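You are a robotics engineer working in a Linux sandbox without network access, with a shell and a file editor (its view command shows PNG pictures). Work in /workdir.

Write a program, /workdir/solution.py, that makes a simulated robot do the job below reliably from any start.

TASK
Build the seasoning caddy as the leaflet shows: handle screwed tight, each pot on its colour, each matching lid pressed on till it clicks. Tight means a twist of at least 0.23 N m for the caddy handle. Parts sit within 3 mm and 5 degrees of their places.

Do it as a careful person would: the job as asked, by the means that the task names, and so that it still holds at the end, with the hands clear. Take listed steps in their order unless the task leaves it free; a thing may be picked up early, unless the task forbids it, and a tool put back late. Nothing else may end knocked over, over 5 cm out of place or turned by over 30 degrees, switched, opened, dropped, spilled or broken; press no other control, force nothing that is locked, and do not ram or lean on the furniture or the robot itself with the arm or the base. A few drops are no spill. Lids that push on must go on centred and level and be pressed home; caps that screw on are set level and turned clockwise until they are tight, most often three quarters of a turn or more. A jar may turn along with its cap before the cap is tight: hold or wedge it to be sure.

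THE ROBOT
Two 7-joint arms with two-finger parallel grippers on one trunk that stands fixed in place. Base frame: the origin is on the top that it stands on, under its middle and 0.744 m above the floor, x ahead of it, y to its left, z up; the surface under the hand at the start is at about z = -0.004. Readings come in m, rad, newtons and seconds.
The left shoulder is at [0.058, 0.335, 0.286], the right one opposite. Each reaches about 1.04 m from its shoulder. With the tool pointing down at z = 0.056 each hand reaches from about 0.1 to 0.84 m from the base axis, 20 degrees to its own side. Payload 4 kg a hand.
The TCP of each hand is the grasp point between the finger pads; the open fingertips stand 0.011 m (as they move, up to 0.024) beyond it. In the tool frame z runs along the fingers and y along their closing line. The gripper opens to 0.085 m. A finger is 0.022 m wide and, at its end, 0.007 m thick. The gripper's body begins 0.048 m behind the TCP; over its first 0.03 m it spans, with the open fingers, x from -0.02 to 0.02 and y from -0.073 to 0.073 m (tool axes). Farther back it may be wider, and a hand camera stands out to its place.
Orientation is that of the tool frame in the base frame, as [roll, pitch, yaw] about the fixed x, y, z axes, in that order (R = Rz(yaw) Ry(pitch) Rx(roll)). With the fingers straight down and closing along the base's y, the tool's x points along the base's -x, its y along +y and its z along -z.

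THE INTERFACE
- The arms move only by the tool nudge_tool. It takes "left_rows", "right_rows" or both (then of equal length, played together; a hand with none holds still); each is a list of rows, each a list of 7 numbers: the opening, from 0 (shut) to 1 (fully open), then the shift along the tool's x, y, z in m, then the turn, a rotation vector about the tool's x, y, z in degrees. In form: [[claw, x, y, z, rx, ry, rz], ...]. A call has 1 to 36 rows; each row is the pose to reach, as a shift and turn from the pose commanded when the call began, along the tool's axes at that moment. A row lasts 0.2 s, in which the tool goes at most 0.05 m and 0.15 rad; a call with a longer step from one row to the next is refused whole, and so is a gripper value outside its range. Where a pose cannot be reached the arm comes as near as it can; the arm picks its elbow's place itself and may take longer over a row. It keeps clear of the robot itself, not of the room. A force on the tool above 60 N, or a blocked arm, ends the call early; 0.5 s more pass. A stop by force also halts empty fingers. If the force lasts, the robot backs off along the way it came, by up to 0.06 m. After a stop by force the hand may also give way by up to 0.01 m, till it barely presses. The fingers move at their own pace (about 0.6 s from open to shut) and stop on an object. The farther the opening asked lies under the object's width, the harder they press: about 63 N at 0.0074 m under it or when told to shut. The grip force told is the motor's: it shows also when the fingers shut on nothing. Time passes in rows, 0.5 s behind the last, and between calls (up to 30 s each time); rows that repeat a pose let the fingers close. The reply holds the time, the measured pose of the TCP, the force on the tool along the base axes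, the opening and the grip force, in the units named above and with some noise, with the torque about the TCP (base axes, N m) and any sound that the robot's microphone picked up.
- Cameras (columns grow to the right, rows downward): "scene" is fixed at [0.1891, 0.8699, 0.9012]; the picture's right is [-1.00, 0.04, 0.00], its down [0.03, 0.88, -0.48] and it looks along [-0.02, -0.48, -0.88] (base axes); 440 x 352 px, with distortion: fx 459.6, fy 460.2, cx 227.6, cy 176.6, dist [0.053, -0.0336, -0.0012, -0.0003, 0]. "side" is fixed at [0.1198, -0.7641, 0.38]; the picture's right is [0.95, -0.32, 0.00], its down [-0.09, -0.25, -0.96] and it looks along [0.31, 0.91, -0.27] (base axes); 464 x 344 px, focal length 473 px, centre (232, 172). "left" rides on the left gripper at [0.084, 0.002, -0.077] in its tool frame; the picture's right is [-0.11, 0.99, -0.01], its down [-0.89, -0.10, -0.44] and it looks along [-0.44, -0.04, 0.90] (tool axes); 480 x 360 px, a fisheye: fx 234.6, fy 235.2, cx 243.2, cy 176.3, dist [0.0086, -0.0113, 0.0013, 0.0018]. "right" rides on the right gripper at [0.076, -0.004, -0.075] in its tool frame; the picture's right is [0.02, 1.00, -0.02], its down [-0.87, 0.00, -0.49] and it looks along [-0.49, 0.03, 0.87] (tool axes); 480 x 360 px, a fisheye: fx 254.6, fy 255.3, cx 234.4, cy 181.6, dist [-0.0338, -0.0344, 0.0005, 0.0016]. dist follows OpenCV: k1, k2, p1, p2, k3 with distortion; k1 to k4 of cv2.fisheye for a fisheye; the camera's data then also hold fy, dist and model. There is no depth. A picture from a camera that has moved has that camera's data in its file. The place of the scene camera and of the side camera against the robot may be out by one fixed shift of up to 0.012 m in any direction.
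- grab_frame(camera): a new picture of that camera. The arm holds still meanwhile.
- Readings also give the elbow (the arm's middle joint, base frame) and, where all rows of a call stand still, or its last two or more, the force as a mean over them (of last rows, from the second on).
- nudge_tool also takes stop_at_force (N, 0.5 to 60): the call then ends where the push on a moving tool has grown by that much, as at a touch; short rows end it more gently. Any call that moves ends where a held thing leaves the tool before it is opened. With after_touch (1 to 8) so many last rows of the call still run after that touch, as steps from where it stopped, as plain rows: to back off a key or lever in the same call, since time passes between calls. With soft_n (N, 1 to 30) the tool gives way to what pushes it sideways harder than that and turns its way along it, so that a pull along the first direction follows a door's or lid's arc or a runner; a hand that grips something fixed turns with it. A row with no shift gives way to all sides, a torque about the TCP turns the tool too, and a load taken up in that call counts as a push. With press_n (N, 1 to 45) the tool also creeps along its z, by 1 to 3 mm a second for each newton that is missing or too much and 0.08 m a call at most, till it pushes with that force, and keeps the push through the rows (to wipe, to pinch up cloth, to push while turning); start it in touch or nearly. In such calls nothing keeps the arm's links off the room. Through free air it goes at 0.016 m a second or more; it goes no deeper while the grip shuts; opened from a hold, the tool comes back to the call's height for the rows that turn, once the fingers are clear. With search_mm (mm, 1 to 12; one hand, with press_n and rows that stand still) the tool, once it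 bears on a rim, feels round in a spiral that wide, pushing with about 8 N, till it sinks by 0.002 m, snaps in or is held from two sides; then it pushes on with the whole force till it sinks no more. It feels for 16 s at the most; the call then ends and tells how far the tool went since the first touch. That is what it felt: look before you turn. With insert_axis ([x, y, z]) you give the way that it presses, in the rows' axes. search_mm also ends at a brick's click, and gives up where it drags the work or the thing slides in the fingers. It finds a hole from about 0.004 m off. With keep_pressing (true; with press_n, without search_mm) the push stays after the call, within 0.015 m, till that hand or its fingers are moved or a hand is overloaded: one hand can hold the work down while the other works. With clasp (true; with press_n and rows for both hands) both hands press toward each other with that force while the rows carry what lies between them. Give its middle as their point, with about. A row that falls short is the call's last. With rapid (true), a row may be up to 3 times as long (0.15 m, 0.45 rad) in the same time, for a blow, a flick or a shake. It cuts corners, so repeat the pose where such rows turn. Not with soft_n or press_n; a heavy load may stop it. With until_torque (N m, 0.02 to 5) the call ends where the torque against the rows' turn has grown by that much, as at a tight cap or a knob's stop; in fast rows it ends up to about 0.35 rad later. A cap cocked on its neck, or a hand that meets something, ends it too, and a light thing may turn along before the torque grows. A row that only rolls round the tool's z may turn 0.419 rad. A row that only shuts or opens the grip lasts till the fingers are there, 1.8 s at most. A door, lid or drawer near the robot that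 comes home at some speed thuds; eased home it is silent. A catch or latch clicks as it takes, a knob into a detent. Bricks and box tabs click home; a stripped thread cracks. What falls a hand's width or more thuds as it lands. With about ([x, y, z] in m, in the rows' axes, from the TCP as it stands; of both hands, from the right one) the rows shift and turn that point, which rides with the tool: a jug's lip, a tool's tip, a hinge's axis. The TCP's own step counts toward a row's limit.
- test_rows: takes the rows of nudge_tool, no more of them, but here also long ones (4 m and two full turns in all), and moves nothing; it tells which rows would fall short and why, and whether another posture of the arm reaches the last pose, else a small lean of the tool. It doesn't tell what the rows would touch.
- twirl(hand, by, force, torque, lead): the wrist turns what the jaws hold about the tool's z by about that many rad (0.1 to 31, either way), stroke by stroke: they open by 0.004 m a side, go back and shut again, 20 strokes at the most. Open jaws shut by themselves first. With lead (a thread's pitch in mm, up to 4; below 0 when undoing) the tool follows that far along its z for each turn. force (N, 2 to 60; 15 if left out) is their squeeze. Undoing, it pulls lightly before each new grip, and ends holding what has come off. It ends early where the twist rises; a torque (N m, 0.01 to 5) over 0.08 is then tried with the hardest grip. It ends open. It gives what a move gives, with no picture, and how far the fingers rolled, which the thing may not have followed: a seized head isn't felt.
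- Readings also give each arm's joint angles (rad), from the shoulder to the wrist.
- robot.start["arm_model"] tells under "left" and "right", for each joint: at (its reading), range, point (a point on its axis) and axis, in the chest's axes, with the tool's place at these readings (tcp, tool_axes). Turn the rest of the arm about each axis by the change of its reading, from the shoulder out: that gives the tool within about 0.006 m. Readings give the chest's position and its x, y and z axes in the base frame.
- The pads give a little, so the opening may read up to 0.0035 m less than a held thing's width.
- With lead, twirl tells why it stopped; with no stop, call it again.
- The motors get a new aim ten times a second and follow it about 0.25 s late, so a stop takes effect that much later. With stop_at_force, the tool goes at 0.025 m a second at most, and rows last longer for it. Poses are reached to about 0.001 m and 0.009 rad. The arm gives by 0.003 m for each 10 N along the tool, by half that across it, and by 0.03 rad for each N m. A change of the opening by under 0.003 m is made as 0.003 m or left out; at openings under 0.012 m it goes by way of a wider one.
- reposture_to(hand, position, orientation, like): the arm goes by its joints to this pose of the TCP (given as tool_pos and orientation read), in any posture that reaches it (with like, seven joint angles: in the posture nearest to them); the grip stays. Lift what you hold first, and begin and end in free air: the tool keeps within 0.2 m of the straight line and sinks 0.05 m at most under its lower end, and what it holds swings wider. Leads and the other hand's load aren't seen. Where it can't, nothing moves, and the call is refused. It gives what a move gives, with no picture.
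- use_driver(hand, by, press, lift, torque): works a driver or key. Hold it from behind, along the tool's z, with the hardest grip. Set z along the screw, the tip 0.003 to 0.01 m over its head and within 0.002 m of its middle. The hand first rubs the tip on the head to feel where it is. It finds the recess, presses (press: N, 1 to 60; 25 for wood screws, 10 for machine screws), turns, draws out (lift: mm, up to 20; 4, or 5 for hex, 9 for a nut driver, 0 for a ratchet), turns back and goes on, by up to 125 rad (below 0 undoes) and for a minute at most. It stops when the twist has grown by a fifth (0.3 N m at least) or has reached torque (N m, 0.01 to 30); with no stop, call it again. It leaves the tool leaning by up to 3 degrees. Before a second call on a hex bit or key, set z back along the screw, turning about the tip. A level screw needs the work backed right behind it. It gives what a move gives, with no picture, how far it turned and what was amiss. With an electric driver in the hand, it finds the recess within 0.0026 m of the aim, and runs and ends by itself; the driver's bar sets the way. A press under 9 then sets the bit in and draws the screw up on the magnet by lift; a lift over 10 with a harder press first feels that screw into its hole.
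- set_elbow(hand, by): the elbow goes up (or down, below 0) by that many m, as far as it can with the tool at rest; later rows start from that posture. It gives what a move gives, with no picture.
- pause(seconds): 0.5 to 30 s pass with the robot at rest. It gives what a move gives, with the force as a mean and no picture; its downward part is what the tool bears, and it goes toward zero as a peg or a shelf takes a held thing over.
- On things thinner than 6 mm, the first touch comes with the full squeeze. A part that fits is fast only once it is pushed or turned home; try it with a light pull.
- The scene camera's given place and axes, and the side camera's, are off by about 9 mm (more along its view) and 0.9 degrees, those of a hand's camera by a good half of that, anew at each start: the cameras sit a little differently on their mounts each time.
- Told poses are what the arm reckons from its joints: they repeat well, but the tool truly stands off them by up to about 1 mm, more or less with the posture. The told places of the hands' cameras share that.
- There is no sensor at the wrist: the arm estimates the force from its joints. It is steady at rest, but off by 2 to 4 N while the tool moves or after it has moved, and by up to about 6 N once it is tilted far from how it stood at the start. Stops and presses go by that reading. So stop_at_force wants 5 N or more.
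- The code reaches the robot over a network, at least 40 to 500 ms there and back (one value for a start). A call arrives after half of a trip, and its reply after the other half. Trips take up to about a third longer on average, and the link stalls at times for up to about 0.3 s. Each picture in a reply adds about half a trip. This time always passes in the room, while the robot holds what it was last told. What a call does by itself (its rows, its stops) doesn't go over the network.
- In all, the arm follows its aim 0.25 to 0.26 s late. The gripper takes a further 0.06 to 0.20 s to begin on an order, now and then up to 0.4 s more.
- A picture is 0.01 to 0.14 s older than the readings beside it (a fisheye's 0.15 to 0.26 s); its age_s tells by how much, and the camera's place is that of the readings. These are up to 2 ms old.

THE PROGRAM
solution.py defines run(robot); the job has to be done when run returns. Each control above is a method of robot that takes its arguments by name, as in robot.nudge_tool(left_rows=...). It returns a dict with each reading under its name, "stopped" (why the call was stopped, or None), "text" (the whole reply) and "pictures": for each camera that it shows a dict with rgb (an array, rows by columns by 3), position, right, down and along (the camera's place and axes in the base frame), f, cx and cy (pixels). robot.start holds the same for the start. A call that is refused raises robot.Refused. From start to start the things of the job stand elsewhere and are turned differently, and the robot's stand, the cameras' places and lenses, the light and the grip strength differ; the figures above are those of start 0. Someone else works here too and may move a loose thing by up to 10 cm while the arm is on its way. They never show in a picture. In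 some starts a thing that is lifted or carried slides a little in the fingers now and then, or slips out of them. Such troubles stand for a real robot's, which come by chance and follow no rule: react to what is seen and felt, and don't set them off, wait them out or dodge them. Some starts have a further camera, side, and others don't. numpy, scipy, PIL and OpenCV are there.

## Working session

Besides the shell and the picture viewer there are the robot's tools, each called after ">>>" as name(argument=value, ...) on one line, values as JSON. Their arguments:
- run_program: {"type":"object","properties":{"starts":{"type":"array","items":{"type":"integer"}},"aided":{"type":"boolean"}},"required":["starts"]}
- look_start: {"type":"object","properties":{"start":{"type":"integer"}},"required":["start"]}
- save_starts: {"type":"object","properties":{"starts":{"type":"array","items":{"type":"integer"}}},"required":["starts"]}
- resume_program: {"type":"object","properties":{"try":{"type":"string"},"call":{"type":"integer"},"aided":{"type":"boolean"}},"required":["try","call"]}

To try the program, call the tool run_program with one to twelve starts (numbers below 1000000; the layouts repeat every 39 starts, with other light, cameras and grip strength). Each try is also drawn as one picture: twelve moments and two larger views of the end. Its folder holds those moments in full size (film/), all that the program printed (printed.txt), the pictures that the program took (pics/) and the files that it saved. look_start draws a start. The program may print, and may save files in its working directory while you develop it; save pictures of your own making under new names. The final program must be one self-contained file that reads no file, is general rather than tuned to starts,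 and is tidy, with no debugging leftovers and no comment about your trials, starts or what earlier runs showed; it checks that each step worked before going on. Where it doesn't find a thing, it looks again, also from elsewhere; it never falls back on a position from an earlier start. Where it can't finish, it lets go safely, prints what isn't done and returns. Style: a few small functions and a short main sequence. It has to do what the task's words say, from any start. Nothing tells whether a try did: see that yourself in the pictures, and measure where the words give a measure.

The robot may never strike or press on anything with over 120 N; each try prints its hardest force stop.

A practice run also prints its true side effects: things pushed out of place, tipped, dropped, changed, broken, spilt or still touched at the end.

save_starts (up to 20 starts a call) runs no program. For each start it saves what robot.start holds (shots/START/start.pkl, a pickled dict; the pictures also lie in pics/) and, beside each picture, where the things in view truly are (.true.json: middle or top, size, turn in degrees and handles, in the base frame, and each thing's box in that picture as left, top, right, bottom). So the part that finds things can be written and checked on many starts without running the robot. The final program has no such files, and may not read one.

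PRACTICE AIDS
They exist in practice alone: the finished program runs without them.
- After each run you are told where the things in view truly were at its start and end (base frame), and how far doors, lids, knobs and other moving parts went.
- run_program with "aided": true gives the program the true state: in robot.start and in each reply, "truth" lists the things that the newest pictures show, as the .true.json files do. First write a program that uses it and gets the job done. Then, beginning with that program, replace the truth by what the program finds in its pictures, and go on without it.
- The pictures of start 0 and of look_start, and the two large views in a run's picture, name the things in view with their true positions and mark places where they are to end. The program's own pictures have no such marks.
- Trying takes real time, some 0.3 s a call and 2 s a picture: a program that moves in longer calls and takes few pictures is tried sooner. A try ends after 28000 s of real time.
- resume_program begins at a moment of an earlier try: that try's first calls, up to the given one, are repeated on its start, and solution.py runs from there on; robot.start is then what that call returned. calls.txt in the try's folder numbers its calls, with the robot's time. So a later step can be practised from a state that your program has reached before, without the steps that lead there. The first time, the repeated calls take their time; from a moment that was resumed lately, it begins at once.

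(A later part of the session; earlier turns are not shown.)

```bash
cd /workdir && ls src && cat src/30_*.py src/40_*.py
```

```text
10_geometry.py
20_arm.py
30_parts.py
40_vision.py
50_plans.py
60_bench.py
70_steps.py


# ---------------------------------------------------------------- the parts (mm) and the gripper (m)

COLOURS = ("green", "red", "yellow", "white")
TINTS = (-0.5, -0.45), (1, -0.1), (0.3, -1), (0.05, -0.05), (0.3, -0.2)
WELLS = 36.1 * np.array([[1, 1, 0], [-1, 1, 0], [-1, -1, 0], [1, -1, 0]])
WELL_RADIUS, DISC_RADIUS, WELL_FLOOR = 26.3, 21.2, 14.3
Grip = collections.namedtuple("Grip", "height width endwise")


def circle(radius, centre):
    out = compass(np.linspace(0, 360, int(2 * radius) + 8, endpoint=False))
    return centre + radius * out, np.cross(Z, out)


def line(start, end):
    count = int(norm(end - start) / 3) + 1
    return start + np.outer((np.arange(count) + 0.5) / count, end - start), np.tile(unit(end - start), (count, 1))


def joined(curves):
    return [np.vstack(side) for side in zip(*curves)]


class Shape:
    """A turned body: its profile, the rings that show on it and the floor inside it, as (radius, height). It may stand
    on a square slab with four holes: (half its width, its thickness, the height of the holes' floor). It can be held by
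    its ends or at the heights grips, and is put on by the first of these. It may be set down upright or at the tilts lying.
    In the caddy its foot is at the height seat, and it meets the rod, hole or pot entry above that."""

    def __init__(self, profile, rings=(), floor=None, slab=None, grips=(0,), lying=(88,), seat=0, entry=0):
        self.profile, self.floor, self.slab = np.array(profile, float), floor, slab
        self.lying, self.seat, self.entry = lying, seat, entry
        self.height, self.radius = self.profile[-1, 1], slab[0] * 2 ** 0.5 if slab else self.profile[:, 0].max()
        self.grips = [Grip(height, 2 * self.radius_at(height), False) for height in grips]
        self.grips += [Grip(self.height / 2, self.height, True)] * (not slab)
        self.marks = [circle(radius, height * Z) for radius, height in rings]
        self.creases = [circle(radius, height * Z) for radius, height in profile]
        if slab:
            for level in (0 * Z, slab[1] * Z):
                corners = np.sign(WELLS) * slab[0] + level
                self.creases += [line(corners[i - 1], corners[i]) for i in range(4)]
                self.creases += [circle(WELL_RADIUS, well + level) for well in WELLS if level[2] > slab[2]]
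            self.marks += [circle(DISC_RADIUS, well + slab[2] * Z) for well in WELLS if slab[2] > 0]
        heights = np.arange(1, self.height, 3.0)
        sides = [circle(self.radius_at(height), height * Z) for height in heights]
        self.skin = joined(self.creases + sides)[0]
        self.sketches = np.array([self.sketch(slant, joined(sides)[0]) for slant in range(3, 184, 6)], np.float32)

    def radius_at(self, height):
        return np.interp(height, self.profile[:, 1], self.profile[:, 0])

    def gap(self, points):
        """About how far the points lie outside the body."""
        x, y, z = np.moveaxis(points, -1, 0)
        gap = np.maximum(np.hypot(x, y) - self.radius_at(z), z - self.height)
        if self.slab:
            half, thickness, floor = self.slab
            hole = np.minimum(WELL_RADIUS - np.hypot(abs(x) - WELLS[0, 0], abs(y) - WELLS[0, 0]), z - floor)
            gap = np.minimum(gap, np.max([abs(x) - half, abs(y) - half, z - thickness, hole], 0))
        return np.maximum(gap, -z)

    def outline(self, eye):
        """Points and directions of the silhouette and of the marks that show from the eye."""
        flanks = []
        for (r0, z0), (r1, z1) in zip(self.profile, self.profile[1:]):
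            cosine = (r0 + (r1 - r0) * (eye[2] - z0) / (z1 - z0)) / (norm(eye[:2]) + 1e-9)
            if abs(cosine) < 1:
                for out in compass(heading(eye) + np.degrees(np.arccos(cosine)) * np.array([-1, 1])):
                    flanks.append(line(r0 * out + z0 * Z, r1 * out + z1 * Z))
        points, ways = joined(self.marks + self.creases + flanks)
        rays = unit(eye - points)[:, None] * np.geomspace(0.7, 70, 30)[:, None]
        shown = self.gap(points[:, None] - rays).min(1) > -0.2
        shown[:sum(len(mark[0]) for mark in self.marks)] = True
        shown &= self.gap(points[:, None] + rays).min(1) > -0.2
        curves = [(points[shown], ways[shown])]
        if self.floor and eye[2] > self.height:
            radius, height = self.floor
            points, ways = circle(radius, height * Z)
            shown = norm((points + (eye - points) * (self.height - height) / (eye[2] - height))[:, :2]) < radius - 1
            curves.append((points[shown], ways[shown]))
        return joined(curves)

    def sketch(self, slant, sides):
        """A few points of the outline, the same a little farther along it, and of the surface, seen at a slant."""
        sight = turn(Y, slant)[:3, 2]
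        points, ways = self.outline(self.height / 2 * Z + 350 * sight)
        facing = self.gap(sides[:, None] + np.outer([3, 6, 12, 24, 48], sight)).min(1)
        spread = lambda items: items[np.linspace(0, len(items) - 1, 40).astype(int)]
        return spread(points), spread(points + ways), spread(sides[facing >= 0.6 * facing.max() - 1e-6])


BASE = Shape([(3.7, 0), (3.7, 84)], slab=(75, 17.7, WELL_FLOOR))
PLATE = Shape([(10.3, 0), (10.3, 24)], [(3.3, 24)], slab=(71, 4, -9), grips=[15.5], lying=(), seat=44, entry=40)
SPACER = Shape([(10.2, 0), (10.2, 26)], [(3.3, 0), (3.3, 26)], grips=[17], seat=18, entry=66)
HANDLE = Shape([(10.1, 0), (10.2, 18), (7.4, 26), (7.4, 47), (15.4, 55.5), (15.4, 70), (10.8, 73.6)], [(4.2, 0)],
               grips=[62.7, 36, 9], seat=68, entry=16)
POT = Shape([(25, 0), (25, 61), (24, 62)], [(21.9, 62)], floor=(21.9, 4), grips=[50, 31, 12], seat=14.3, entry=34)
LID = Shape([(19.5, 0), (22, 3), (22, 6.5), (25.6, 6.6), (25.6, 8.2), (6.5, 14), (8.2, 23), (8.2, 27.3), (6, 29)],
            [(8.2, 27.3)], grips=[25, 7.4], lying=(58, 130), seat=70, entry=6.5)


class Part:
    """A part, where it is taken to be, and the views that show it there."""

    def __init__(self, name, shape, colour="wood", size=MM):
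        self.name, self.shape, self.colour = name, shape, colour
        self.pose, self.size, self.grip, self.views = None, size, shape.grips[0], []
        self.carried = self.clicked = False

    def frame(self, pose=None):
        """From the shape's millimetres to the robot's base frame."""
        return (self.pose if pose is None else pose) @ np.diag([self.size] * 3 + [1])

    def middle(self):
        return origin(self.pose) + axis_of(self.pose) * self.size * self.shape.height / 2

    def width(self):
        return self.size * self.grip.width

    def tilt(self):
        return angle(axis_of(self.pose), Z)

    def skin(self):
        return placed(self.frame(), self.shape.skin)

    def hides(self, points, eye):
        points, eye = placed(inv(self.frame()), points), placed(inv(self.frame()), eye)
        rays, reach = unit(eye - points), np.hypot(self.shape.radius, self.shape.height / 2) + 2
        offset = self.shape.height / 2 * Z - points
        hidden = norm(np.cross(offset, rays)) < reach
        along = np.maximum(3, np.sum(offset * rays, 1)[hidden, None] + np.arange(-reach, reach, 2.5))
        hidden[hidden] = (self.shape.gap(points[hidden, None] + along[..., None] * rays[hidden, None]) < 1).any(1)
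        return hidden


def fingertip(width):
    """How far the fingertips stand beyond the TCP at this opening."""
    return np.sqrt(0.057 ** 2 - (width / 2 - 0.006) ** 2) - 0.0327


def gripper_boxes(width):
    """Lower and upper corners of boxes that cover the hand, in the tool frame."""
    y, tip = min(width, FULL_OPENING) / 2, fingertip(min(width, FULL_OPENING))
    finger = [[[-.011, y, tip - .02], [.011, y + .008, tip]],
              [[-.011, y, tip - .04], [.011, y + .014, tip - .02]],
              [[-.018, y - .002, tip - .062], [.018, y + .031, tip - .038]],
              [[-.02, 0, -.11], [.02, .063 + y / 4, tip - .058]]]
    other = [np.sort(np.array(box) * [1, -1, 1], 0) for box in finger]
    body = [[[-.038, -.04, -.16], [.038, .04, -.07]], [[-.06, -.025, -.125], [0, .025, -.08]],
            [[.04, -.025, -.12], [.108, .025, -.068]], [[0, -.046, -.19], [.088, .046, -.14]],
            [[-.045, -.045, -.36], [.045, .045, -.15]]]
    return np.array(finger + other + body)


def box_points(boxes, count=2):
    share = np.array(list(itertools.product(np.linspace(0, 1, count), repeat=3)))
    return boxes[:, :1] + share * (boxes[:, 1:] - boxes[:, :1])


# ---------------------------------------------------------------- pictures

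BORDER, FULL_EDGE = 60, 64
OPPONENTS = np.float32([[0.3, 1, 0], [0.5, -1, -1], [0.2, 0, 1]])
LEVEL = (1e-4, 1e-4, 0.2)
RANDOM = np.random.default_rng(0)


def blur(image, pixels):
    return cv2.GaussianBlur(image, (0, 0), pixels)


class View:
    """A picture from a hand's camera: where the hand leaves it free, and its edges as vectors of doubled angle."""

    def __init__(self, arm, picture):
        self.arm, self.picture, self.told, self.maps = arm, picture, camera_pose(picture), {}
        self.free = cv2.erode(np.uint8(blur(self.rgb(), 2).max(2) > 6), np.ones((15, 15)))
        for box in box_points(gripper_boxes(arm.width)[:8], 3):
            cv2.fillConvexPoly(self.free, cv2.convexHull(np.int32(self.pixels(placed(arm.pose, box)))), 0)
        across, down = (cv2.Sobel(self.tones(), -1, *order, scale=1 / 8) for order in ((1, 0), (0, 1)))
        doubled = np.dstack([(down ** 2 - across ** 2).sum(2), -2 * (across * down).sum(2)])
        doubled *= (self.free / (norm(doubled) + blur(norm(doubled), 2) + 3e-4))[..., None]
        self.edges = [np.int8(np.rint(gain * FULL_EDGE * blur(doubled, width))) for width, gain in ((0.6, 1.7), (1.5, 2.2))]

    def rgb(self):
        return blur(np.float32(np.pad(self.picture["rgb"], [(BORDER, BORDER)] * 2 + [(0, 0)])), 0.8)

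    def tones(self):
        return cv2.transform(cv2.log(self.rgb() + 16), OPPONENTS.T)

    @property
    def pose(self):
        return self.told @ self.arm.mount_error

    def pixels(self, points):
        x, y, z = np.moveaxis(placed(inv(self.pose), points), -1, 0)
        radius, lens = np.hypot(x, y) + 1e-9, self.picture
        theta = np.arctan2(radius, z)
        factor = theta * np.polyval([*lens["dist"][::-1], 1], theta ** 2) / radius
        return np.stack([lens["cx"] + lens["f"] * factor * x, lens["cy"] + lens["fy"] * factor * y], -1) + BORDER

    def index(self, pixels):
        whole = np.int64(np.rint(pixels))
        return whole[..., 1] * self.free.shape[1] + whole[..., 0]

    def inside(self, pixels):
        return np.clip(pixels, BORDER / 2, np.array(self.free.shape[::-1]) - BORDER / 2)

    def shows(self, points):
        return self.free.take(self.index(self.inside(self.pixels(points)))) > 0

    def likeness(self, colour):
        """For each pixel, by how many percent it is of this colour. The wood is also darker than most of the picture."""
        tint = self.arm.palette[colour]
        if tint not in self.maps:
            tones, spread = self.tones(), 0.17 + 0.4 * float(norm(np.subtract(tint, self.arm.palette["white"])))
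            share = np.exp(-(norm(tones[..., 1:] - np.float32(tint)) / spread) ** 2) * self.free
            if colour == "wood":
                share *= np.clip((np.median(tones[self.free > 0, 0]) - tones[..., 0]) / 0.3, 0, 1) ** 2
            self.maps[tint] = np.uint8(np.rint(100 * share))
        return self.maps[tint]

    def along(self, index, ways, coarse=False):
        """How strongly edges run these ways at these pixels, summed over the last axis."""
        doubled = (np.complex64(unit(ways) @ [1, 1j]) ** 2).view(np.float32) / FULL_EDGE
        edges = self.edges[coarse].view(np.int16).take(index, mode="clip").view(np.int8)
        return np.einsum("...i,...i", np.float32(edges), doubled)

    def without(self, parts, others):
        """The view with the edges of these parts toned down, as far as the others don't hide them."""
        view, taken = copy.copy(self), np.zeros_like(self.free)
        for part in parts:
            taken.flat[self.index(self.pixels(visible_outline(part, self, others)[0]))] = 1
        view.edges = [np.int8(edges * (1 - 0.75 * cv2.dilate(taken, np.ones((5, 5)))[..., None])) for edges in self.edges]
        return view


def view_weights(views, points, count):
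    """For each point, the weights of the so many nearest views that show it."""
    weights = np.array([view.shows(points[:, None] + 0.015 * np.sign(WELLS)).mean(1) ** 2
                        / norm(points - origin(view.pose)) ** 2 for view in views])
    return weights * (weights >= np.sort(weights, 0)[-count:][0])


def nearest(views, point, count):
    return list(itertools.compress(views, view_weights(views, point[None], count)[:, 0]))


def match(part, poses, offsets, views, coarse=False):
    """How well the part's outline and colour agree with the pictures (0 to 1), for each pose and each offset from it."""
    middles = origin(poses) + axis_of(poses) * part.size * part.shape.height / 2
    total, seen = np.zeros((2, len(poses), len(offsets)))
    for view, weight in zip(views, view_weights(views, middles, 4 if coarse else 6)):
        some = weight > 0
        if not some.any():
            continue
        eye = np.einsum("ni,nij->nj", origin(view.pose) - middles[some], poses[some, :3, :3]) * (not part.shape.slab)
        sketch = part.shape.sketches[np.int32(angle(eye, Z) / 6), :, ::1 + coarse]
        edge, onward, surface = view.pixels(placed(part.frame(poses[some] @ turn(Z, heading(eye))), sketch.swapaxes(0, 1)))
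        moves = view.index(view.pixels(middles[some, None] + offsets) - view.pixels(middles[some, None]))[..., None]
        index = lambda pixels: view.index(view.inside(pixels))[:, None] + moves
        outline = view.along(index(edge), (onward - edge)[:, None], coarse) / edge.shape[1]
        colour = view.likeness(part.colour).take(index(surface[:, ::3]), mode="clip").mean(2) / 100
        total[some] += weight[some, None] * outline * (0.2 + 0.8 * np.sqrt(colour))
        seen[some] += weight[some, None] * view.free.take(index(edge[:, ::1 + coarse]), mode="clip").mean(2)
    return total / np.maximum(seen, 7) * np.where(poses[:, 2, 2:3] < (-0.4 if part.colour == "wood" else 0.6), 0.8, 1)


def lowest(part, poses):
    radius, height = part.shape.profile.T * part.size
    up = axis_of(poses)
    return origin(poses)[..., 2:] + (up[..., 2:] * height - norm(up[..., :2])[..., None] * radius).min(-1, keepdims=True)


def first_guesses(part, views, tiles, level):
    """The part standing, leaning or lying on those tiles that show its colour."""
    spots = tiles[:, None] + np.array(grid([-0.012, 0, 0.012], [-0.012, 0, 0.012], [0.005, 0.025])).T
    weights = view_weights(views, tiles, 6)
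    colour = [view.likeness(part.colour).take(view.index(view.inside(view.pixels(spots)))).max(1) for view in views]
    colour = np.sum(weights * colour, 0) / (weights.sum(0) + 1e-9)
    tiles = tiles[colour >= min(20, colour.max())]
    tilts = [(0, 1), (14, 6), (28, 10), (88, 24), (130, 10), (180, 1)] + [(60, 14)] * part.carried
    if part.shape.slab:
        tilts = [(0, 1)] + [(10, 6), (22, 10)] * part.carried
    turns = np.vstack([turn(compass(np.arange(count) * 360 / count), tilt) @ turn(Z, yaw)
                       for tilt, count in tilts for yaw in np.arange(0, 90, 7.5 if part.shape.slab else 90)])
    turns = turns @ shift(-part.size * part.shape.height / 2 * Z)
    return (shift(tiles[:, None] - lowest(part, turns) * Z) @ turns).reshape(-1, 4, 4)


def locate(part, views, centre, reach, others):
    """Gives the part its best pose within reach (x, y) of the centre, and returns its evidence. The part rests at the
    centre's height, or by up to a board's thickness under it."""
    tiles = centre + np.array(grid(*(0.04 * np.arange(-(half // 0.04), half // 0.04 + 1) for half in reach), [0])).T
    taken = [spatial.ConvexHull(other.skin()[:, :2]).equations for other in others if lowest(other, other.pose) > centre[2] - 0.015]
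    middle = shift(part.size * part.shape.height / 2 * Z)

    def settle(poses, offsets, coarse):
        scores = match(part, poses, offsets, views, coarse)
        scores *= abs(lowest(part, poses) + offsets[:, 2] - centre[2] + 0.006) < 0.009
        poses = shift(offsets[scores.argmax(1)]) @ poses
        vacant = np.all([((poses @ middle)[:, [0, 1, 3], 3] @ sides.T).max(1) > 0 for sides in taken], 0)
        return poses, scores.max(1) * np.where(vacant, 1, 0.6)

    def best(poses, *how):
        return map(np.concatenate, zip(*(settle(some, *how) for some in np.array_split(poses, len(poses) // 200 + 1))))

    across = np.arange(-0.0175, 0.02, 0.005)
    poses, scores = best(first_guesses(part, views, tiles, centre[2]), np.array(grid(across, across, [-0.001, -0.01])).T, True)
    poses = poses[np.argsort(-scores)[:600]]
    near = norm(origin(poses @ middle)[:, None] - origin(poses @ middle)) < 0.02
    poses = poses[np.tril(near, -1).sum(1) < 4]
    wobble = np.array([0.02, 0.02, 0.06] if part.shape.slab else [0.15] * 3)
    for spread, count in ((1, 60), (0.7, 30), (0.5, 12), (0.3, 6)):
        steps = RANDOM.normal(0, spread * wobble, (len(poses[:count]), 12, 3)) * (np.arange(12) > 0)[:, None]
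        poses = (poses[:count, None] @ middle @ rigid(0 * Z, steps) @ inv(middle)).reshape(-1, 4, 4)
        poses, scores = best(poses, np.array(grid(*[range(-2, 3)] * 3)).T * [0.0015, 0.0015, 0.0025] * spread, False)
        winners = np.arange(0, len(poses), 12) + scores.reshape(-1, 12).argmax(1)
        poses = poses[winners[np.argsort(-scores[winners])]]
    part.pose = poses[0]
    fit([part], nearest(views, part.middle(), 6), others, (2, 2, 2))
    return evidence(part, views, others)


def agreement(part, views, pose=None):
    return match(part, np.array([part.pose if pose is None else pose]), np.zeros((1, 3)), views)[0, 0]


def visible_outline(part, view, others):
    eye = origin(view.pose)
    points, ways = part.shape.outline(placed(inv(part.frame()), eye)[0])
    points, ways = placed(part.frame(), points), rotated(part.pose, ways)
    shown = view.shows(points)
    for other in others:
        if other is not part and other.pose is not None:
            shown &= ~other.hides(points, eye)
    return points[shown], ways[shown]


def support(group, views, others, moves=np.eye(4)[None]):
    """For each move of a rigid group of parts, how much of its outline then lies on edges (0 to 1)."""
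    total, seen = np.full(len(moves), 2.0), np.full(len(moves), 4.0)
    for view in views:
        points, ways = joined(visible_outline(part, view, others) for part in group)
        points, ways = points[::len(points) // 150 + 1], ways[::len(points) // 150 + 1]
        for some in np.array_split(np.arange(len(moves)), len(moves) // 500 + 1):
            edge, onward = (view.pixels(placed(moves[some], spots)) for spots in (points, points + MM * ways))
            index = view.index(view.inside(edge))
            total[some] += view.along(index, onward - edge)
            seen[some] += view.free.take(index).sum(1)
    return total / np.maximum(seen, np.median(seen))


def evidence(part, views, others):
    """How plainly the views show the part at its pose (0 to 1)."""
    shown = support([part], nearest(views, part.middle(), 6), others)[0]
    return np.sqrt(max(0, shown) * max(0, agreement(part, views)))


def edge_offsets(part, view, others, reach):
    """Points of the part's outline, their pixels per metre across it, and how many pixels off the edges lie."""
    points, ways = visible_outline(part, view, others)
    pixels = view.pixels(points)
    slopes = (view.pixels(points[:, None] + 1e-5 * np.eye(3)) - pixels[:, None]) / 1e-5
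    across = unit(np.einsum("ni,nij->nj", ways, slopes))[:, ::-1] * [1, -1]
    steps = np.arange(-reach - 1, reach + 1.01, 0.25)
    if not len(points):
        return points, points, np.zeros(0), np.zeros(0)
    strips = cv2.remap(view.rgb(), np.float32(pixels[:, None] + across[:, None] * steps[:, None]), None, cv2.INTER_CUBIC) + 16
    strips = strips / strips.mean(1, keepdims=True) @ OPPONENTS
    contrast = ndimage.gaussian_filter1d(norm(strips[:, 6:] - strips[:, :-6]), 1.5, mode="nearest")
    before, at, after, steps = contrast[:, :-2], contrast[:, 1:-1], contrast[:, 2:], steps[4:-4]
    peaks = at * ((at > before) & (at >= after))
    pick = np.arange(len(points)), (peaks * np.exp(-(steps / reach) ** 2)).argmax(1)
    offsets = steps[pick[1]] + 0.125 * np.clip((before - after) / (before + after - 2 * at - 1e-9), -1, 1)[pick]
    return points, np.einsum("nij,nj->ni", slopes, across), offsets, np.clip(peaks[pick] / 0.15 - 0.15, 0, 1)


def fit(group, views, others=(), reaches=(4, 3, 2, 2), doubt=(0.01, 0.2), axes=DOWN, calibrate=False):
    """Moves a rigid group of parts so that its outline lies on the pictures' edges. doubt: how far (m, rad) its pose
    may be out along and about the axes. With calibrate, also corrects the parts' size and how the cameras sit on the hands."""
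    arms = list(dict.fromkeys(view.arm for view in views)) * calibrate
    doubts = np.r_[doubt[0] * np.ones(3), doubt[1] * np.ones(3), 0.1 if calibrate else 0.02, ([0.005] * 3 + [0.01] * 3) * len(arms)]
    moved = np.zeros(len(doubts))
    for reach in reaches:
        pivot, rows = group[0].middle(), [np.zeros(len(doubts) + 2)]
        for view, part in itertools.product(views, group):
            points, slopes, offsets, weights = edge_offsets(part, view, others, reach)
            columns = [rotated(inv(axes), v) for v in (slopes, np.cross(points - pivot, slopes))]
            columns += [np.sum(slopes * (points - (origin(part.pose) if calibrate else part.middle())), 1)]
            for arm in arms:
                columns += [-rotated(inv(view.pose), v) * (arm is view.arm)
                            for v in (slopes, np.cross(points - origin(view.pose), slopes))]
            rows.append(np.column_stack(columns + [offsets, weights]))
        rows = np.vstack(rows)
        system, offsets, step = rows[:, :-2] * doubts, rows[:, -2], 0 * moved
        for scale in (1, 0.5, 0.3, 0.3):
            weighted = system.T * 0.5 * rows[:, -1] / (1 + ((offsets - system @ step) / (scale * reach)) ** 2)
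            step = np.linalg.solve(weighted @ system + np.eye(len(step)), weighted @ offsets - moved)
        moved, step = moved + step, step * doubts
        moved[6] *= calibrate
        for part in group:
            part.pose = about(pivot, rigid(*rotated(axes, step[:6].reshape(2, 3)))) @ part.pose
            part.size *= 1 + calibrate * step[6]
        for arm, change in zip(arms, step[7:].reshape(-1, 2, 3)):
            arm.mount_error = arm.mount_error @ rigid(*change)


def stand_up(part):
    part.pose = about(part.middle(), swing(axis_of(part.pose), Z)) @ part.pose


def refine(part, views, others):
    """Fits a loose part, and settles which end is its top. One that is nearly upright stands flat."""
    fit([part], views, others)
    flipped = about(part.middle(), turn(part.pose[:3, 0], 180)) @ part.pose
    if part.shape is SPACER and part.tilt() > 135:
        part.pose = flipped
    if part.shape is POT and part.tilt() > 45 and agreement(part, views, flipped) > agreement(part, views):
        part.pose = flipped
        fit([part], views, others)
    if part.tilt() < (1.5 if part.shape.slab else 6):
        stand_up(part)
        fit([part], views, others, (2, 2), (0.01, LEVEL))


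def snap(group, views, others, moves, penalties=0):
    """Gives a rigid group of parts that one of the moves which puts it best on the pictures' edges."""
    move = moves[np.argmax(support(group, views, others, moves) - penalties)]
    for part in group:
        part.pose = move @ part.pose


def read_discs(base, views):
    """Gives each camera its palette from the discs in the base, and returns the wells by colour, if all are there."""
    ring = circle(12, WELL_FLOOR * Z)[0]
    spots = placed(base.frame(), np.array([well + ring for well in WELLS] + [ring + 4 * Z]))
    readings = {view: view.tones().reshape(-1, 3)[view.index(view.inside(view.pixels(spots))), 1:] for view in views}
    tints = np.median(list(readings.values()), (0, 2))
    contrasts = lambda green, red, yellow, white: [white[0] - green[0], red[0] - white[0], white[1] - yellow[1]]
    order = list(max(itertools.permutations(range(4)), key=lambda order: np.sum(tints[list(order)] * TINTS[:4])))
    if min(contrasts(*tints[order])) < 0.2:
        return None
    for arm in {view.arm for view in views}:
        own = np.median([readings[view] for view in views if view.arm is arm], (0, 2))
        arm.palette = dict(zip(COLOURS + ("wood",), map(tuple, own[order + [4]])))
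    return dict(zip(COLOURS, WELLS[order]))
```

```bash
cd /workdir && cat src/50_*.py src/60_*.py
```

```text
# ---------------------------------------------------------------- choosing how to hold a part

Plan = collections.namedtuple("Plan", "cost arm stance grip grasp goal final")
SPINS, PITCHES, BITES = np.arange(0, 360, 15), np.arange(-180, 180, 5), (0.008, 0.004, 0.0015)
SLACK, IMPOSSIBLE = 0.012, 100


def grasps(part):
    """Tool poses in the part's frame, all round its axis and leaning in various ways, and what they cost."""
    if part.grip.endwise:
        spin, side, aside, bite = grid(SPINS, (-90, 90), (-0.005, 0, 0.005), BITES)
        leans, costs = turn(X, side) @ shift(np.outer(aside, X)), 4 + 200 * abs(aside)
    else:
        spin, pitch, bite = grid(SPINS, PITCHES, BITES)
        leans, costs = turn(Y, pitch), abs(pitch) / 20
    poses = shift(part.size * part.grip.height * Z) @ turn(Z, spin) @ leans @ DOWN
    poses = poses @ shift(np.outer(bite - fingertip(part.width()), Z))
    free = clearance(poses, gripper_boxes(part.width() + 0.004), part.size * part.shape.skin[::3]) > 0.0005
    return poses, np.where(free, costs + 2 * (BITES[0] / bite - 1), IMPOSSIBLE)


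def obstacles(bench, but):
    """Points on the arms' columns, the mast and all parts but one."""
    posts = [circle(55, arm.shoulder * (X + Y) / MM + height * Z) for arm in bench.arms for height in range(0, 400, 15)]
    posts += [circle(62, height * Z) for height in range(0, 121, 15)]
    points = np.vstack([part.skin() for part in bench.parts if part is not but] + [joined(posts)[0][::5] * MM])
    return points[np.unique(np.int32(points // 0.005), axis=0, return_index=True)[1]]


def clearance(poses, boxes, points):
    """The least gap between the boxes of the hand and the points, for a stack of tool poses."""
    gaps = []
    for some in np.array_split(poses, len(poses) // 50 + 1):
        local = np.moveaxis(np.float32(placed(inv(some), points)), -1, 0).copy()
        gaps += list(np.min([(abs(local - middle[:, None, None]) - half[:, None, None]).max(0).min(1, initial=1)
                             for middle, half in np.float32([(box.mean(0), np.ptp(box, axis=0) / 2) for box in boxes])], 0))
    return np.array(gaps)


def strain(bench, part, pose, tools):
    """For each arm, how awkward it is to hold the part at this pose from each of the tool poses, and to open the
    fingers there."""
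    sweep = np.array([gripper_boxes(part.width()), gripper_boxes(part.width() + SLACK)])
    boxes, base = np.stack([sweep.min((0, 2)), sweep.max((0, 2))], 1), origin(bench.base.pose)
    corners = box_points(boxes).reshape(-1, 3)
    x, y, z = np.moveaxis(placed(tools, corners) - base, -1, 0)
    ground = lowest(part, pose) - base[2]
    able = (z > np.where(corners[:, 2] > -0.012, ground + 0.001, np.minimum(ground + 0.015, 0.008))).all(1)
    able = np.array([able & arm.reaches(tools) for arm in bench.arms])
    points, gap = obstacles(bench, part), np.zeros(len(tools))
    away = norm((points - origin(pose))[:, :2])
    gap[able.any(0)] = clearance(tools[able.any(0)], boxes, points[(away > 0.005) & (away < 0.2 + points[:, 2])])
    behind = np.minimum(x - 0.15 - 0.35 * z, np.maximum(abs(y) - 0.16, x + base[0] - 0.68)).max(1).clip(0)
    tilt = angle(axis_of(tools), -Z)
    cost = (tilt / 35) ** 2 + (tilt / 60) ** 6 + 150 * behind + 6 * (1 - gap / 0.012).clip(0) ** 2
    cost = cost + [((norm(arm.wrist(arm.overhead(tools))) - 0.52) / 0.2) ** 4 for arm in bench.arms]
    for arm, failed in bench.failures:
        alike = np.exp(-(norm(rotvec_of(inv(failed) @ tools)) / 0.4) ** 2 - (norm(origin(tools - failed)) / 0.05) ** 2)
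        cost[bench.arms.index(arm)] += 4 * alike
    return np.where(able, cost + IMPOSSIBLE * (gap < -0.002), 10 * IMPOSSIBLE)


def stances(part):
    """The poses that the part may be taken to have. Round parts get a level y axis."""
    if part.shape.slab:
        return [part.pose]
    ups = [axis_of(part.pose), -axis_of(part.pose)][:1 + (part.shape is SPACER and part.tilt() > 45)]
    foot = shift(-part.size * part.shape.height / 2 * Z)
    return [shift(part.middle()) @ turn(Z, heading(up)) @ turn(Y, angle(up, Z)) @ foot for up in ups]


def resting_poses(bench, part, turns):
    """The part, turned in these ways, on the freest spots of the board beside the base."""
    spots = origin(bench.base.pose) + np.array(grid([-0.02, 0.03, 0.08], np.r_[-28:-11, 12:29] / 100, [0])).T
    room = spatial.cKDTree(obstacles(bench, part)[:, :2]).query(spots[:, :2])[0].reshape(6, -1)
    spots = spots.reshape(6, -1, 3)[range(6), room.argmax(1)][room.max(1) >= min(0.05, room.max())]
    turns = turns @ shift(-part.size * part.shape.height / 2 * Z)
    return (shift(spots[:, None] - lowest(part, turns) * Z) @ turns).reshape(-1, 4, 4)


def hold_costs(bench, part, poses):
    """The part's grasps by spin and kind, and for each of its poses what they cost, by arm, spin and kind."""
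    (holds, extra), spins = grasps(part), 4 if part.shape.slab else len(SPINS)
    costs, free = np.full((len(poses), len(bench.arms), len(holds)), 10.0 * IMPOSSIBLE), extra < IMPOSSIBLE
    costs[..., free] = [strain(bench, part, pose, pose @ holds[free]) + extra[free] / 2 for pose in poses]
    return holds.reshape(spins, -1, 4, 4), costs.reshape(len(poses), len(bench.arms), spins, -1)


def plans(bench, part, grip, goals, final=False):
    """For each of the goals, the best way to bring the part there by this grip. The way on to its seat counts too."""
    part.grip, starts = part.shape.grips[0], stances(part)
    least = hold_costs(bench, part, [bench.seat(part), *goals])[1].min(2)
    onward = (not final) * (2 + part.shape.grips.index(grip) + (least[0] + least[1:]).min((1, 2)).clip(0, 30))
    part.grip = grip
    holds, costs = hold_costs(bench, part, [*goals, *starts])
    for (stance, start), (goal, end, rest) in itertools.product(zip(starts, costs[len(goals):]), zip(goals, costs, onward)):
        total = start[:, :, None] + end[:, None]
        hand, taken, given, kind = np.unravel_index(total.argmin(), total.shape)
        yield Plan(total.min() + rest, bench.arms[hand], stance, grip, holds[taken, kind], goal @ holds[given, kind], final)


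def best_plan(bench, part):
    """How to bring the part to its seat or, where that is better done with a second grasp, to a spot on the board."""
    main, upright = part.shape.grips[0], turn(Z, [0])
    anyhow = np.vstack([upright] + [turn(Z, np.arange(0, 360, 60)) @ turn(Y, tilt) for tilt in part.shape.lying])
    found = list(plans(bench, part, main, [bench.seat(part)], final=True))
    for good, grip, turns in [(9, main, upright)] + [(13 if grip is main else 22, grip, anyhow) for grip in part.shape.grips]:
        if min(plan.cost for plan in found) > good:
            found += plans(bench, part, grip, resting_poses(bench, part, turns))
    plan = min(found, key=lambda plan: plan.cost)
    part.pose, part.grip = plan.stance, plan.grip
    return plan


# ---------------------------------------------------------------- what is where

def viewpoint(arm, target, lean, yaw, distance, earlier):
    """The pose in reach that points at the target, near the wished lean and yaw, and not from where earlier views were taken."""
    tilt, bearing, extra = grid(np.arange(0, 51, 5), np.arange(0, 360, 20), np.arange(-180, 180, 20))
    back = (turn(Z, bearing) @ turn(Y, tilt))[:, :3, 2]
    poses = shift(target) @ swing(Z, back) @ turn(Z, yaw + extra) @ DOWN @ shift([0.36 * distance - 0.05, 0, -distance])
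    poses = shift((0.2 - origin(poses)[:, 2:]).clip(0) * Z) @ poses
    wrist = arm.wrist(poses) + arm.shoulder
    fine = arm.reaches(poses) & (wrist[:, 0] < 0.56) & (wrist[:, 0] > 0.14)
    fine &= norm((origin(poses) - arm.shoulder)[:, :2]) > 0.18
    if not fine.any():
        raise Blocked(f"the {arm.name} hand cannot look there")
    cost = angle(back, lean + Z) + 0.2 * abs(extra) + 1000 * ~fine
    for view in earlier:
        cost += 3 * (30 - angle(origin(poses @ arm.mount) - target, origin(view.pose) - target)).clip(0)
    return poses[cost.argmin()]


class Bench:
    """The arms, the parts and what is known about them. The caddy is the base with all that is on it so far."""

    def __init__(self, robot):
        self.arms = [Arm(robot, "left"), Arm(robot, "right")]
        self.parts = [Part("base", BASE), Part("spacer", SPACER), Part("plate", PLATE), Part("handle", HANDLE)]
        self.parts += [Part(f"{colour} {name}", shape, colour) for name, shape in (("pot", POT), ("lid", LID))
                       for colour in COLOURS]
        self.base, self.plate, self.caddy = self.parts[0], self.parts[2], self.parts[:1]
        self.wells, self.failures = None, []

    def seat(self, part):
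        return self.base.pose @ shift(part.size * (self.wells.get(part.colour, 0) + part.shape.seat * Z))

    def loose(self):
        return [part for part in self.parts if part not in self.caddy]

    @contextlib.contextmanager
    def trying(self, arm, tool):
        """Notes a tool pose that fails, so that the next plan differs."""
        self.failures.append((arm, tool))
        yield
        self.failures.pop()

    def go(self, arm, pose):
        """Sends an arm to the pose, after swinging the other one out of its way."""
        other = self.arms[arm is self.arms[0]]
        nearest_y = max(other.side * origin(pose @ shift(-back * Z))[1] for back in (0, arm.hand))
        out, stands = nearest_y + 0.28 - abs(other.shoulder[1]), origin(other.pose) - other.shoulder
        if other.side * stands[1] < min(out, 0.23) or norm(stands[:2]) > 0.25 or stands[2] < 0.03:
            bearing = other.side * np.degrees(np.arcsin(np.clip((out + 0.1) / 0.24, -0.3, 1)))
            other.travel(shift(other.shoulder + 0.24 * compass(bearing) + 0.04 * Z) @ turn(Z, bearing - 90 * other.side) @ DOWN)
        arm.travel(pose)

    def look(self, arm, target, lean, yaw, distance, earlier=()):
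        self.go(arm, viewpoint(arm, target, lean, yaw, distance, earlier))
        arm.opening = FULL_OPENING
        return arm.look()

    def inspect(self, arm, target, yaw, earlier=()):
        """The earlier views and two close ones from new sides, with the hand turned by about this yaw."""
        views, target = list(earlier), target * (X + Y) + (origin(self.base.pose) + 0.02) * Z
        for side in (-0.4, 0.4):
            views.append(self.look(arm, target, side * compass(yaw + 90), yaw, 0.19, views))
        return views

    def survey(self, spread=1):
        """Pictures from both hands: of the base from all round, and of the table on either side of it."""
        views, spin = [], RANDOM.uniform(-20, 20)
        shots = [((0, 0), (0, 0), 0, 0.2), ((0, 0), (-0.45, 0), 120, 0.24),
                 ((0, 0), (0.2, -0.2), 240, 0.24), ((0, 0), (0.3, 0.4), 300, 0.24)]
        for spot, yaws in (((-0.11, 0.14), (270, 180)), ((0.11, 0.14), (90, 0)),
                           ((0.11, 0.32), (180, 90)), ((-0.11, 0.32), (270, 0))):
            shots += [(spot, (0, 0), yaw, 0.26) for yaw in yaws]
        for arm, (spot, lean, yaw, distance) in itertools.product(self.arms, shots):
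            spot, lean = np.array([spot, lean]) @ [X, arm.side * Y]
            with contextlib.suppress(Blocked):
                views.append(self.look(arm, origin(self.base.pose) + spread * spot, lean, arm.side * yaw + spin, distance))
        if not views:
            raise Blocked("the hands cannot look around")
        return views

    def spot_base(self, view, centre):
        """Finds the base roughly in one picture: the best square slab that has the four discs."""
        found = []
        for size in (0.95 * MM, MM, 1.05 * MM):
            slabs = []
            for _ in range(2):
                slab = Part("slab", BASE, size=size)
                score = locate(slab, [view.without(slabs, ())], centre, (0.16, 0.28), slabs)
                slabs.append(slab)
                if read_discs(slab, [view]):
                    found.append((score, size, slab.pose))
                    break
        if found:
            _, self.base.size, self.base.pose = max(found)
            fit([self.base], [view], doubt=(0.005, LEVEL), calibrate=True)
            stand_up(self.base)
        return bool(found)

    def calibrate(self, views):
        """Measures the base, and with it the size of all parts and how the cameras sit. Tells whether all agrees."""
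        fit([self.base], nearest(views, self.base.middle(), 20), (), (12, 12, 8, 6, 4, 3, 2, 2), (0.02, LEVEL), calibrate=True)
        close = nearest(views, self.base.middle(), 10)
        for part in self.parts:
            part.size = self.base.size
        self.wells = read_discs(self.base, close)
        return self.wells and np.sort([support([self.base], [view], ())[0] for view in close])[1] > 0.25

    def seek(self, part, views, centre, reach, others):
        """Looks for the part around the centre and, once it has been carried, on the caddy too. Returns its evidence."""
        foot = origin(self.base.pose)
        found = [(locate(part, views, centre * (X + Y) + foot * Z, reach, others), part.pose)]
        if part.carried and (abs(centre - foot)[:2] - reach < 0.08).all():
            found += [(locate(part, views, foot + part.size * level * Z, (0.08, 0.08), others), part.pose)
                      for level in range(19, 84, 16)]
            part.pose = self.seat(part)
            found += [(evidence(part, views, others), part.pose)]
        score, part.pose = max(found, key=lambda pair: pair[0])
        return score

    def find_loose(self, views, spread=1, lost=None):
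        """Finds the parts one by one, the plainest first, each among the edges that the earlier ones leave unexplained."""
        known, unexplained = list(self.caddy), [view.without(self.caddy, self.caddy) for view in views]
        for part in sorted(self.loose(), key=lambda part: (part is lost, (PLATE, HANDLE, LID, POT, SPACER).index(part.shape))):
            score = self.seek(part, unexplained, origin(self.base.pose), (0.28 * spread, 0.52 * spread), known)
            part.views = nearest(views, part.middle(), 6)
            refine(part, part.views, known)
            note(part, "survey", score)  # DEV
            known.append(part)
            unexplained = [view.without([part], known) for view in unexplained]

    def find_all(self):
        between = np.mean([origin(arm.pose)[1] for arm in self.arms])
        for x, y in ((0.32, between - 0.05), (0.3, between - 0.15), (0.34, between + 0.1), (0.32, -0.3), (0.32, 0), (0.32, 0.3)):
            centre = np.array([x, y, 0.012])
            if self.spot_base(self.look(self.arms[int(y < 0)], centre, 0 * Z, 0, 0.33), centre):
                views = self.survey()
                if self.calibrate(views):
                    note(self.base, "calibrated", str(self.base.size)[:8])  # DEV
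                    return self.find_loose(views)
                for arm in self.arms:
                    arm.mount_error = np.eye(4)
        raise Trouble("the base is nowhere to be seen")

    def look_around(self, part, spread):
        """Finds the caddy and all loose parts anew. The last views of this part show where it is not."""
        views = self.survey(spread)
        self.track_caddy(nearest(views, self.base.middle(), 4))
        self.find_loose(views + part.views[-2:], spread, part)

    def refind(self, part, views):
        """Tells whether the last two views show the loose part where it was taken to be. If not, seeks it in all of them."""
        others = [other for other in self.parts if other is not part]
        unexplained = [view.without(others, others) for view in views]
        part.views = part.views[-6:] + views[-2:]
        refine(part, part.views, others)
        pose, score = part.pose, evidence(part, unexplained[-2:], others)
        note(part, "refind", score)  # DEV
        if score > 0.55 or self.seek(part, unexplained, part.middle(), (0.125, 0.125), others) < score + 0.12:
            part.pose = pose
            return score > (0.18 if norm(origin(pose - self.seat(part))) < 0.01 else 0.3)
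        part.views = list(views)
        refine(part, views, others)
        note(part, "SOUGHT", evidence(part, unexplained, others))  # DEV
        return False

    def plate_twist(self, views):
        """Measures by how many degrees the plate is turned against the base."""
        for slab in (self.plate, self.base):
            snap([slab], views, self.parts, about(origin(slab.pose), turn(Z, np.arange(-45, 45))))
            fit([slab], views, self.parts, doubt=((0.001, 0.001, 0.0002), LEVEL))
            note(slab, "twist")  # DEV
        return wrap(heading(self.plate.pose[:3, 0]) - heading(self.base.pose[:3, 0]), 90)

    def track_caddy(self, views):
        """Measures where the caddy stands. Its plate may have been turned, or all of it moved some way."""
        found = []

        def fits():
            fit(self.caddy, views, self.parts, doubt=((0.003, 0.003, 0.0002), LEVEL))
            found.append((support(self.caddy, views, self.parts)[0], [part.pose for part in self.caddy]))
            note(self.base, "caddy" + " SOUGHT" * (len(found) > 1), found[-1][0])  # DEV
            return found[-1][0]

        if fits() < 0.7 and self.plate in self.caddy and len(views) > 1:
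            self.plate_twist(views)
            fits()
        if max(score for score, _ in found) < 0.5:
            x, y, yaw = grid(*[np.arange(-36, 37) * 0.003] * 2, np.radians(np.arange(-30, 31, 3)))
            moves = about(origin(self.base.pose), rigid(np.c_[x, y, 0 * x], np.outer(yaw, Z)))
            snap(self.caddy, views, self.parts, moves, np.minimum(0.1, 10 * np.hypot(x, y) + 0.3 * abs(yaw)))
            fits()
        score, poses = max(found, key=lambda pair: pair[0])
        for part, pose in zip(self.caddy, poses):
            part.pose = pose
        if score < 0.3:
            raise Missing("the caddy is not where it was")

    def inspect_caddy(self, arm, tool):
        views = self.inspect(arm, origin(self.base.pose), yaw_of(tool))
        self.track_caddy(views)
        return views
```

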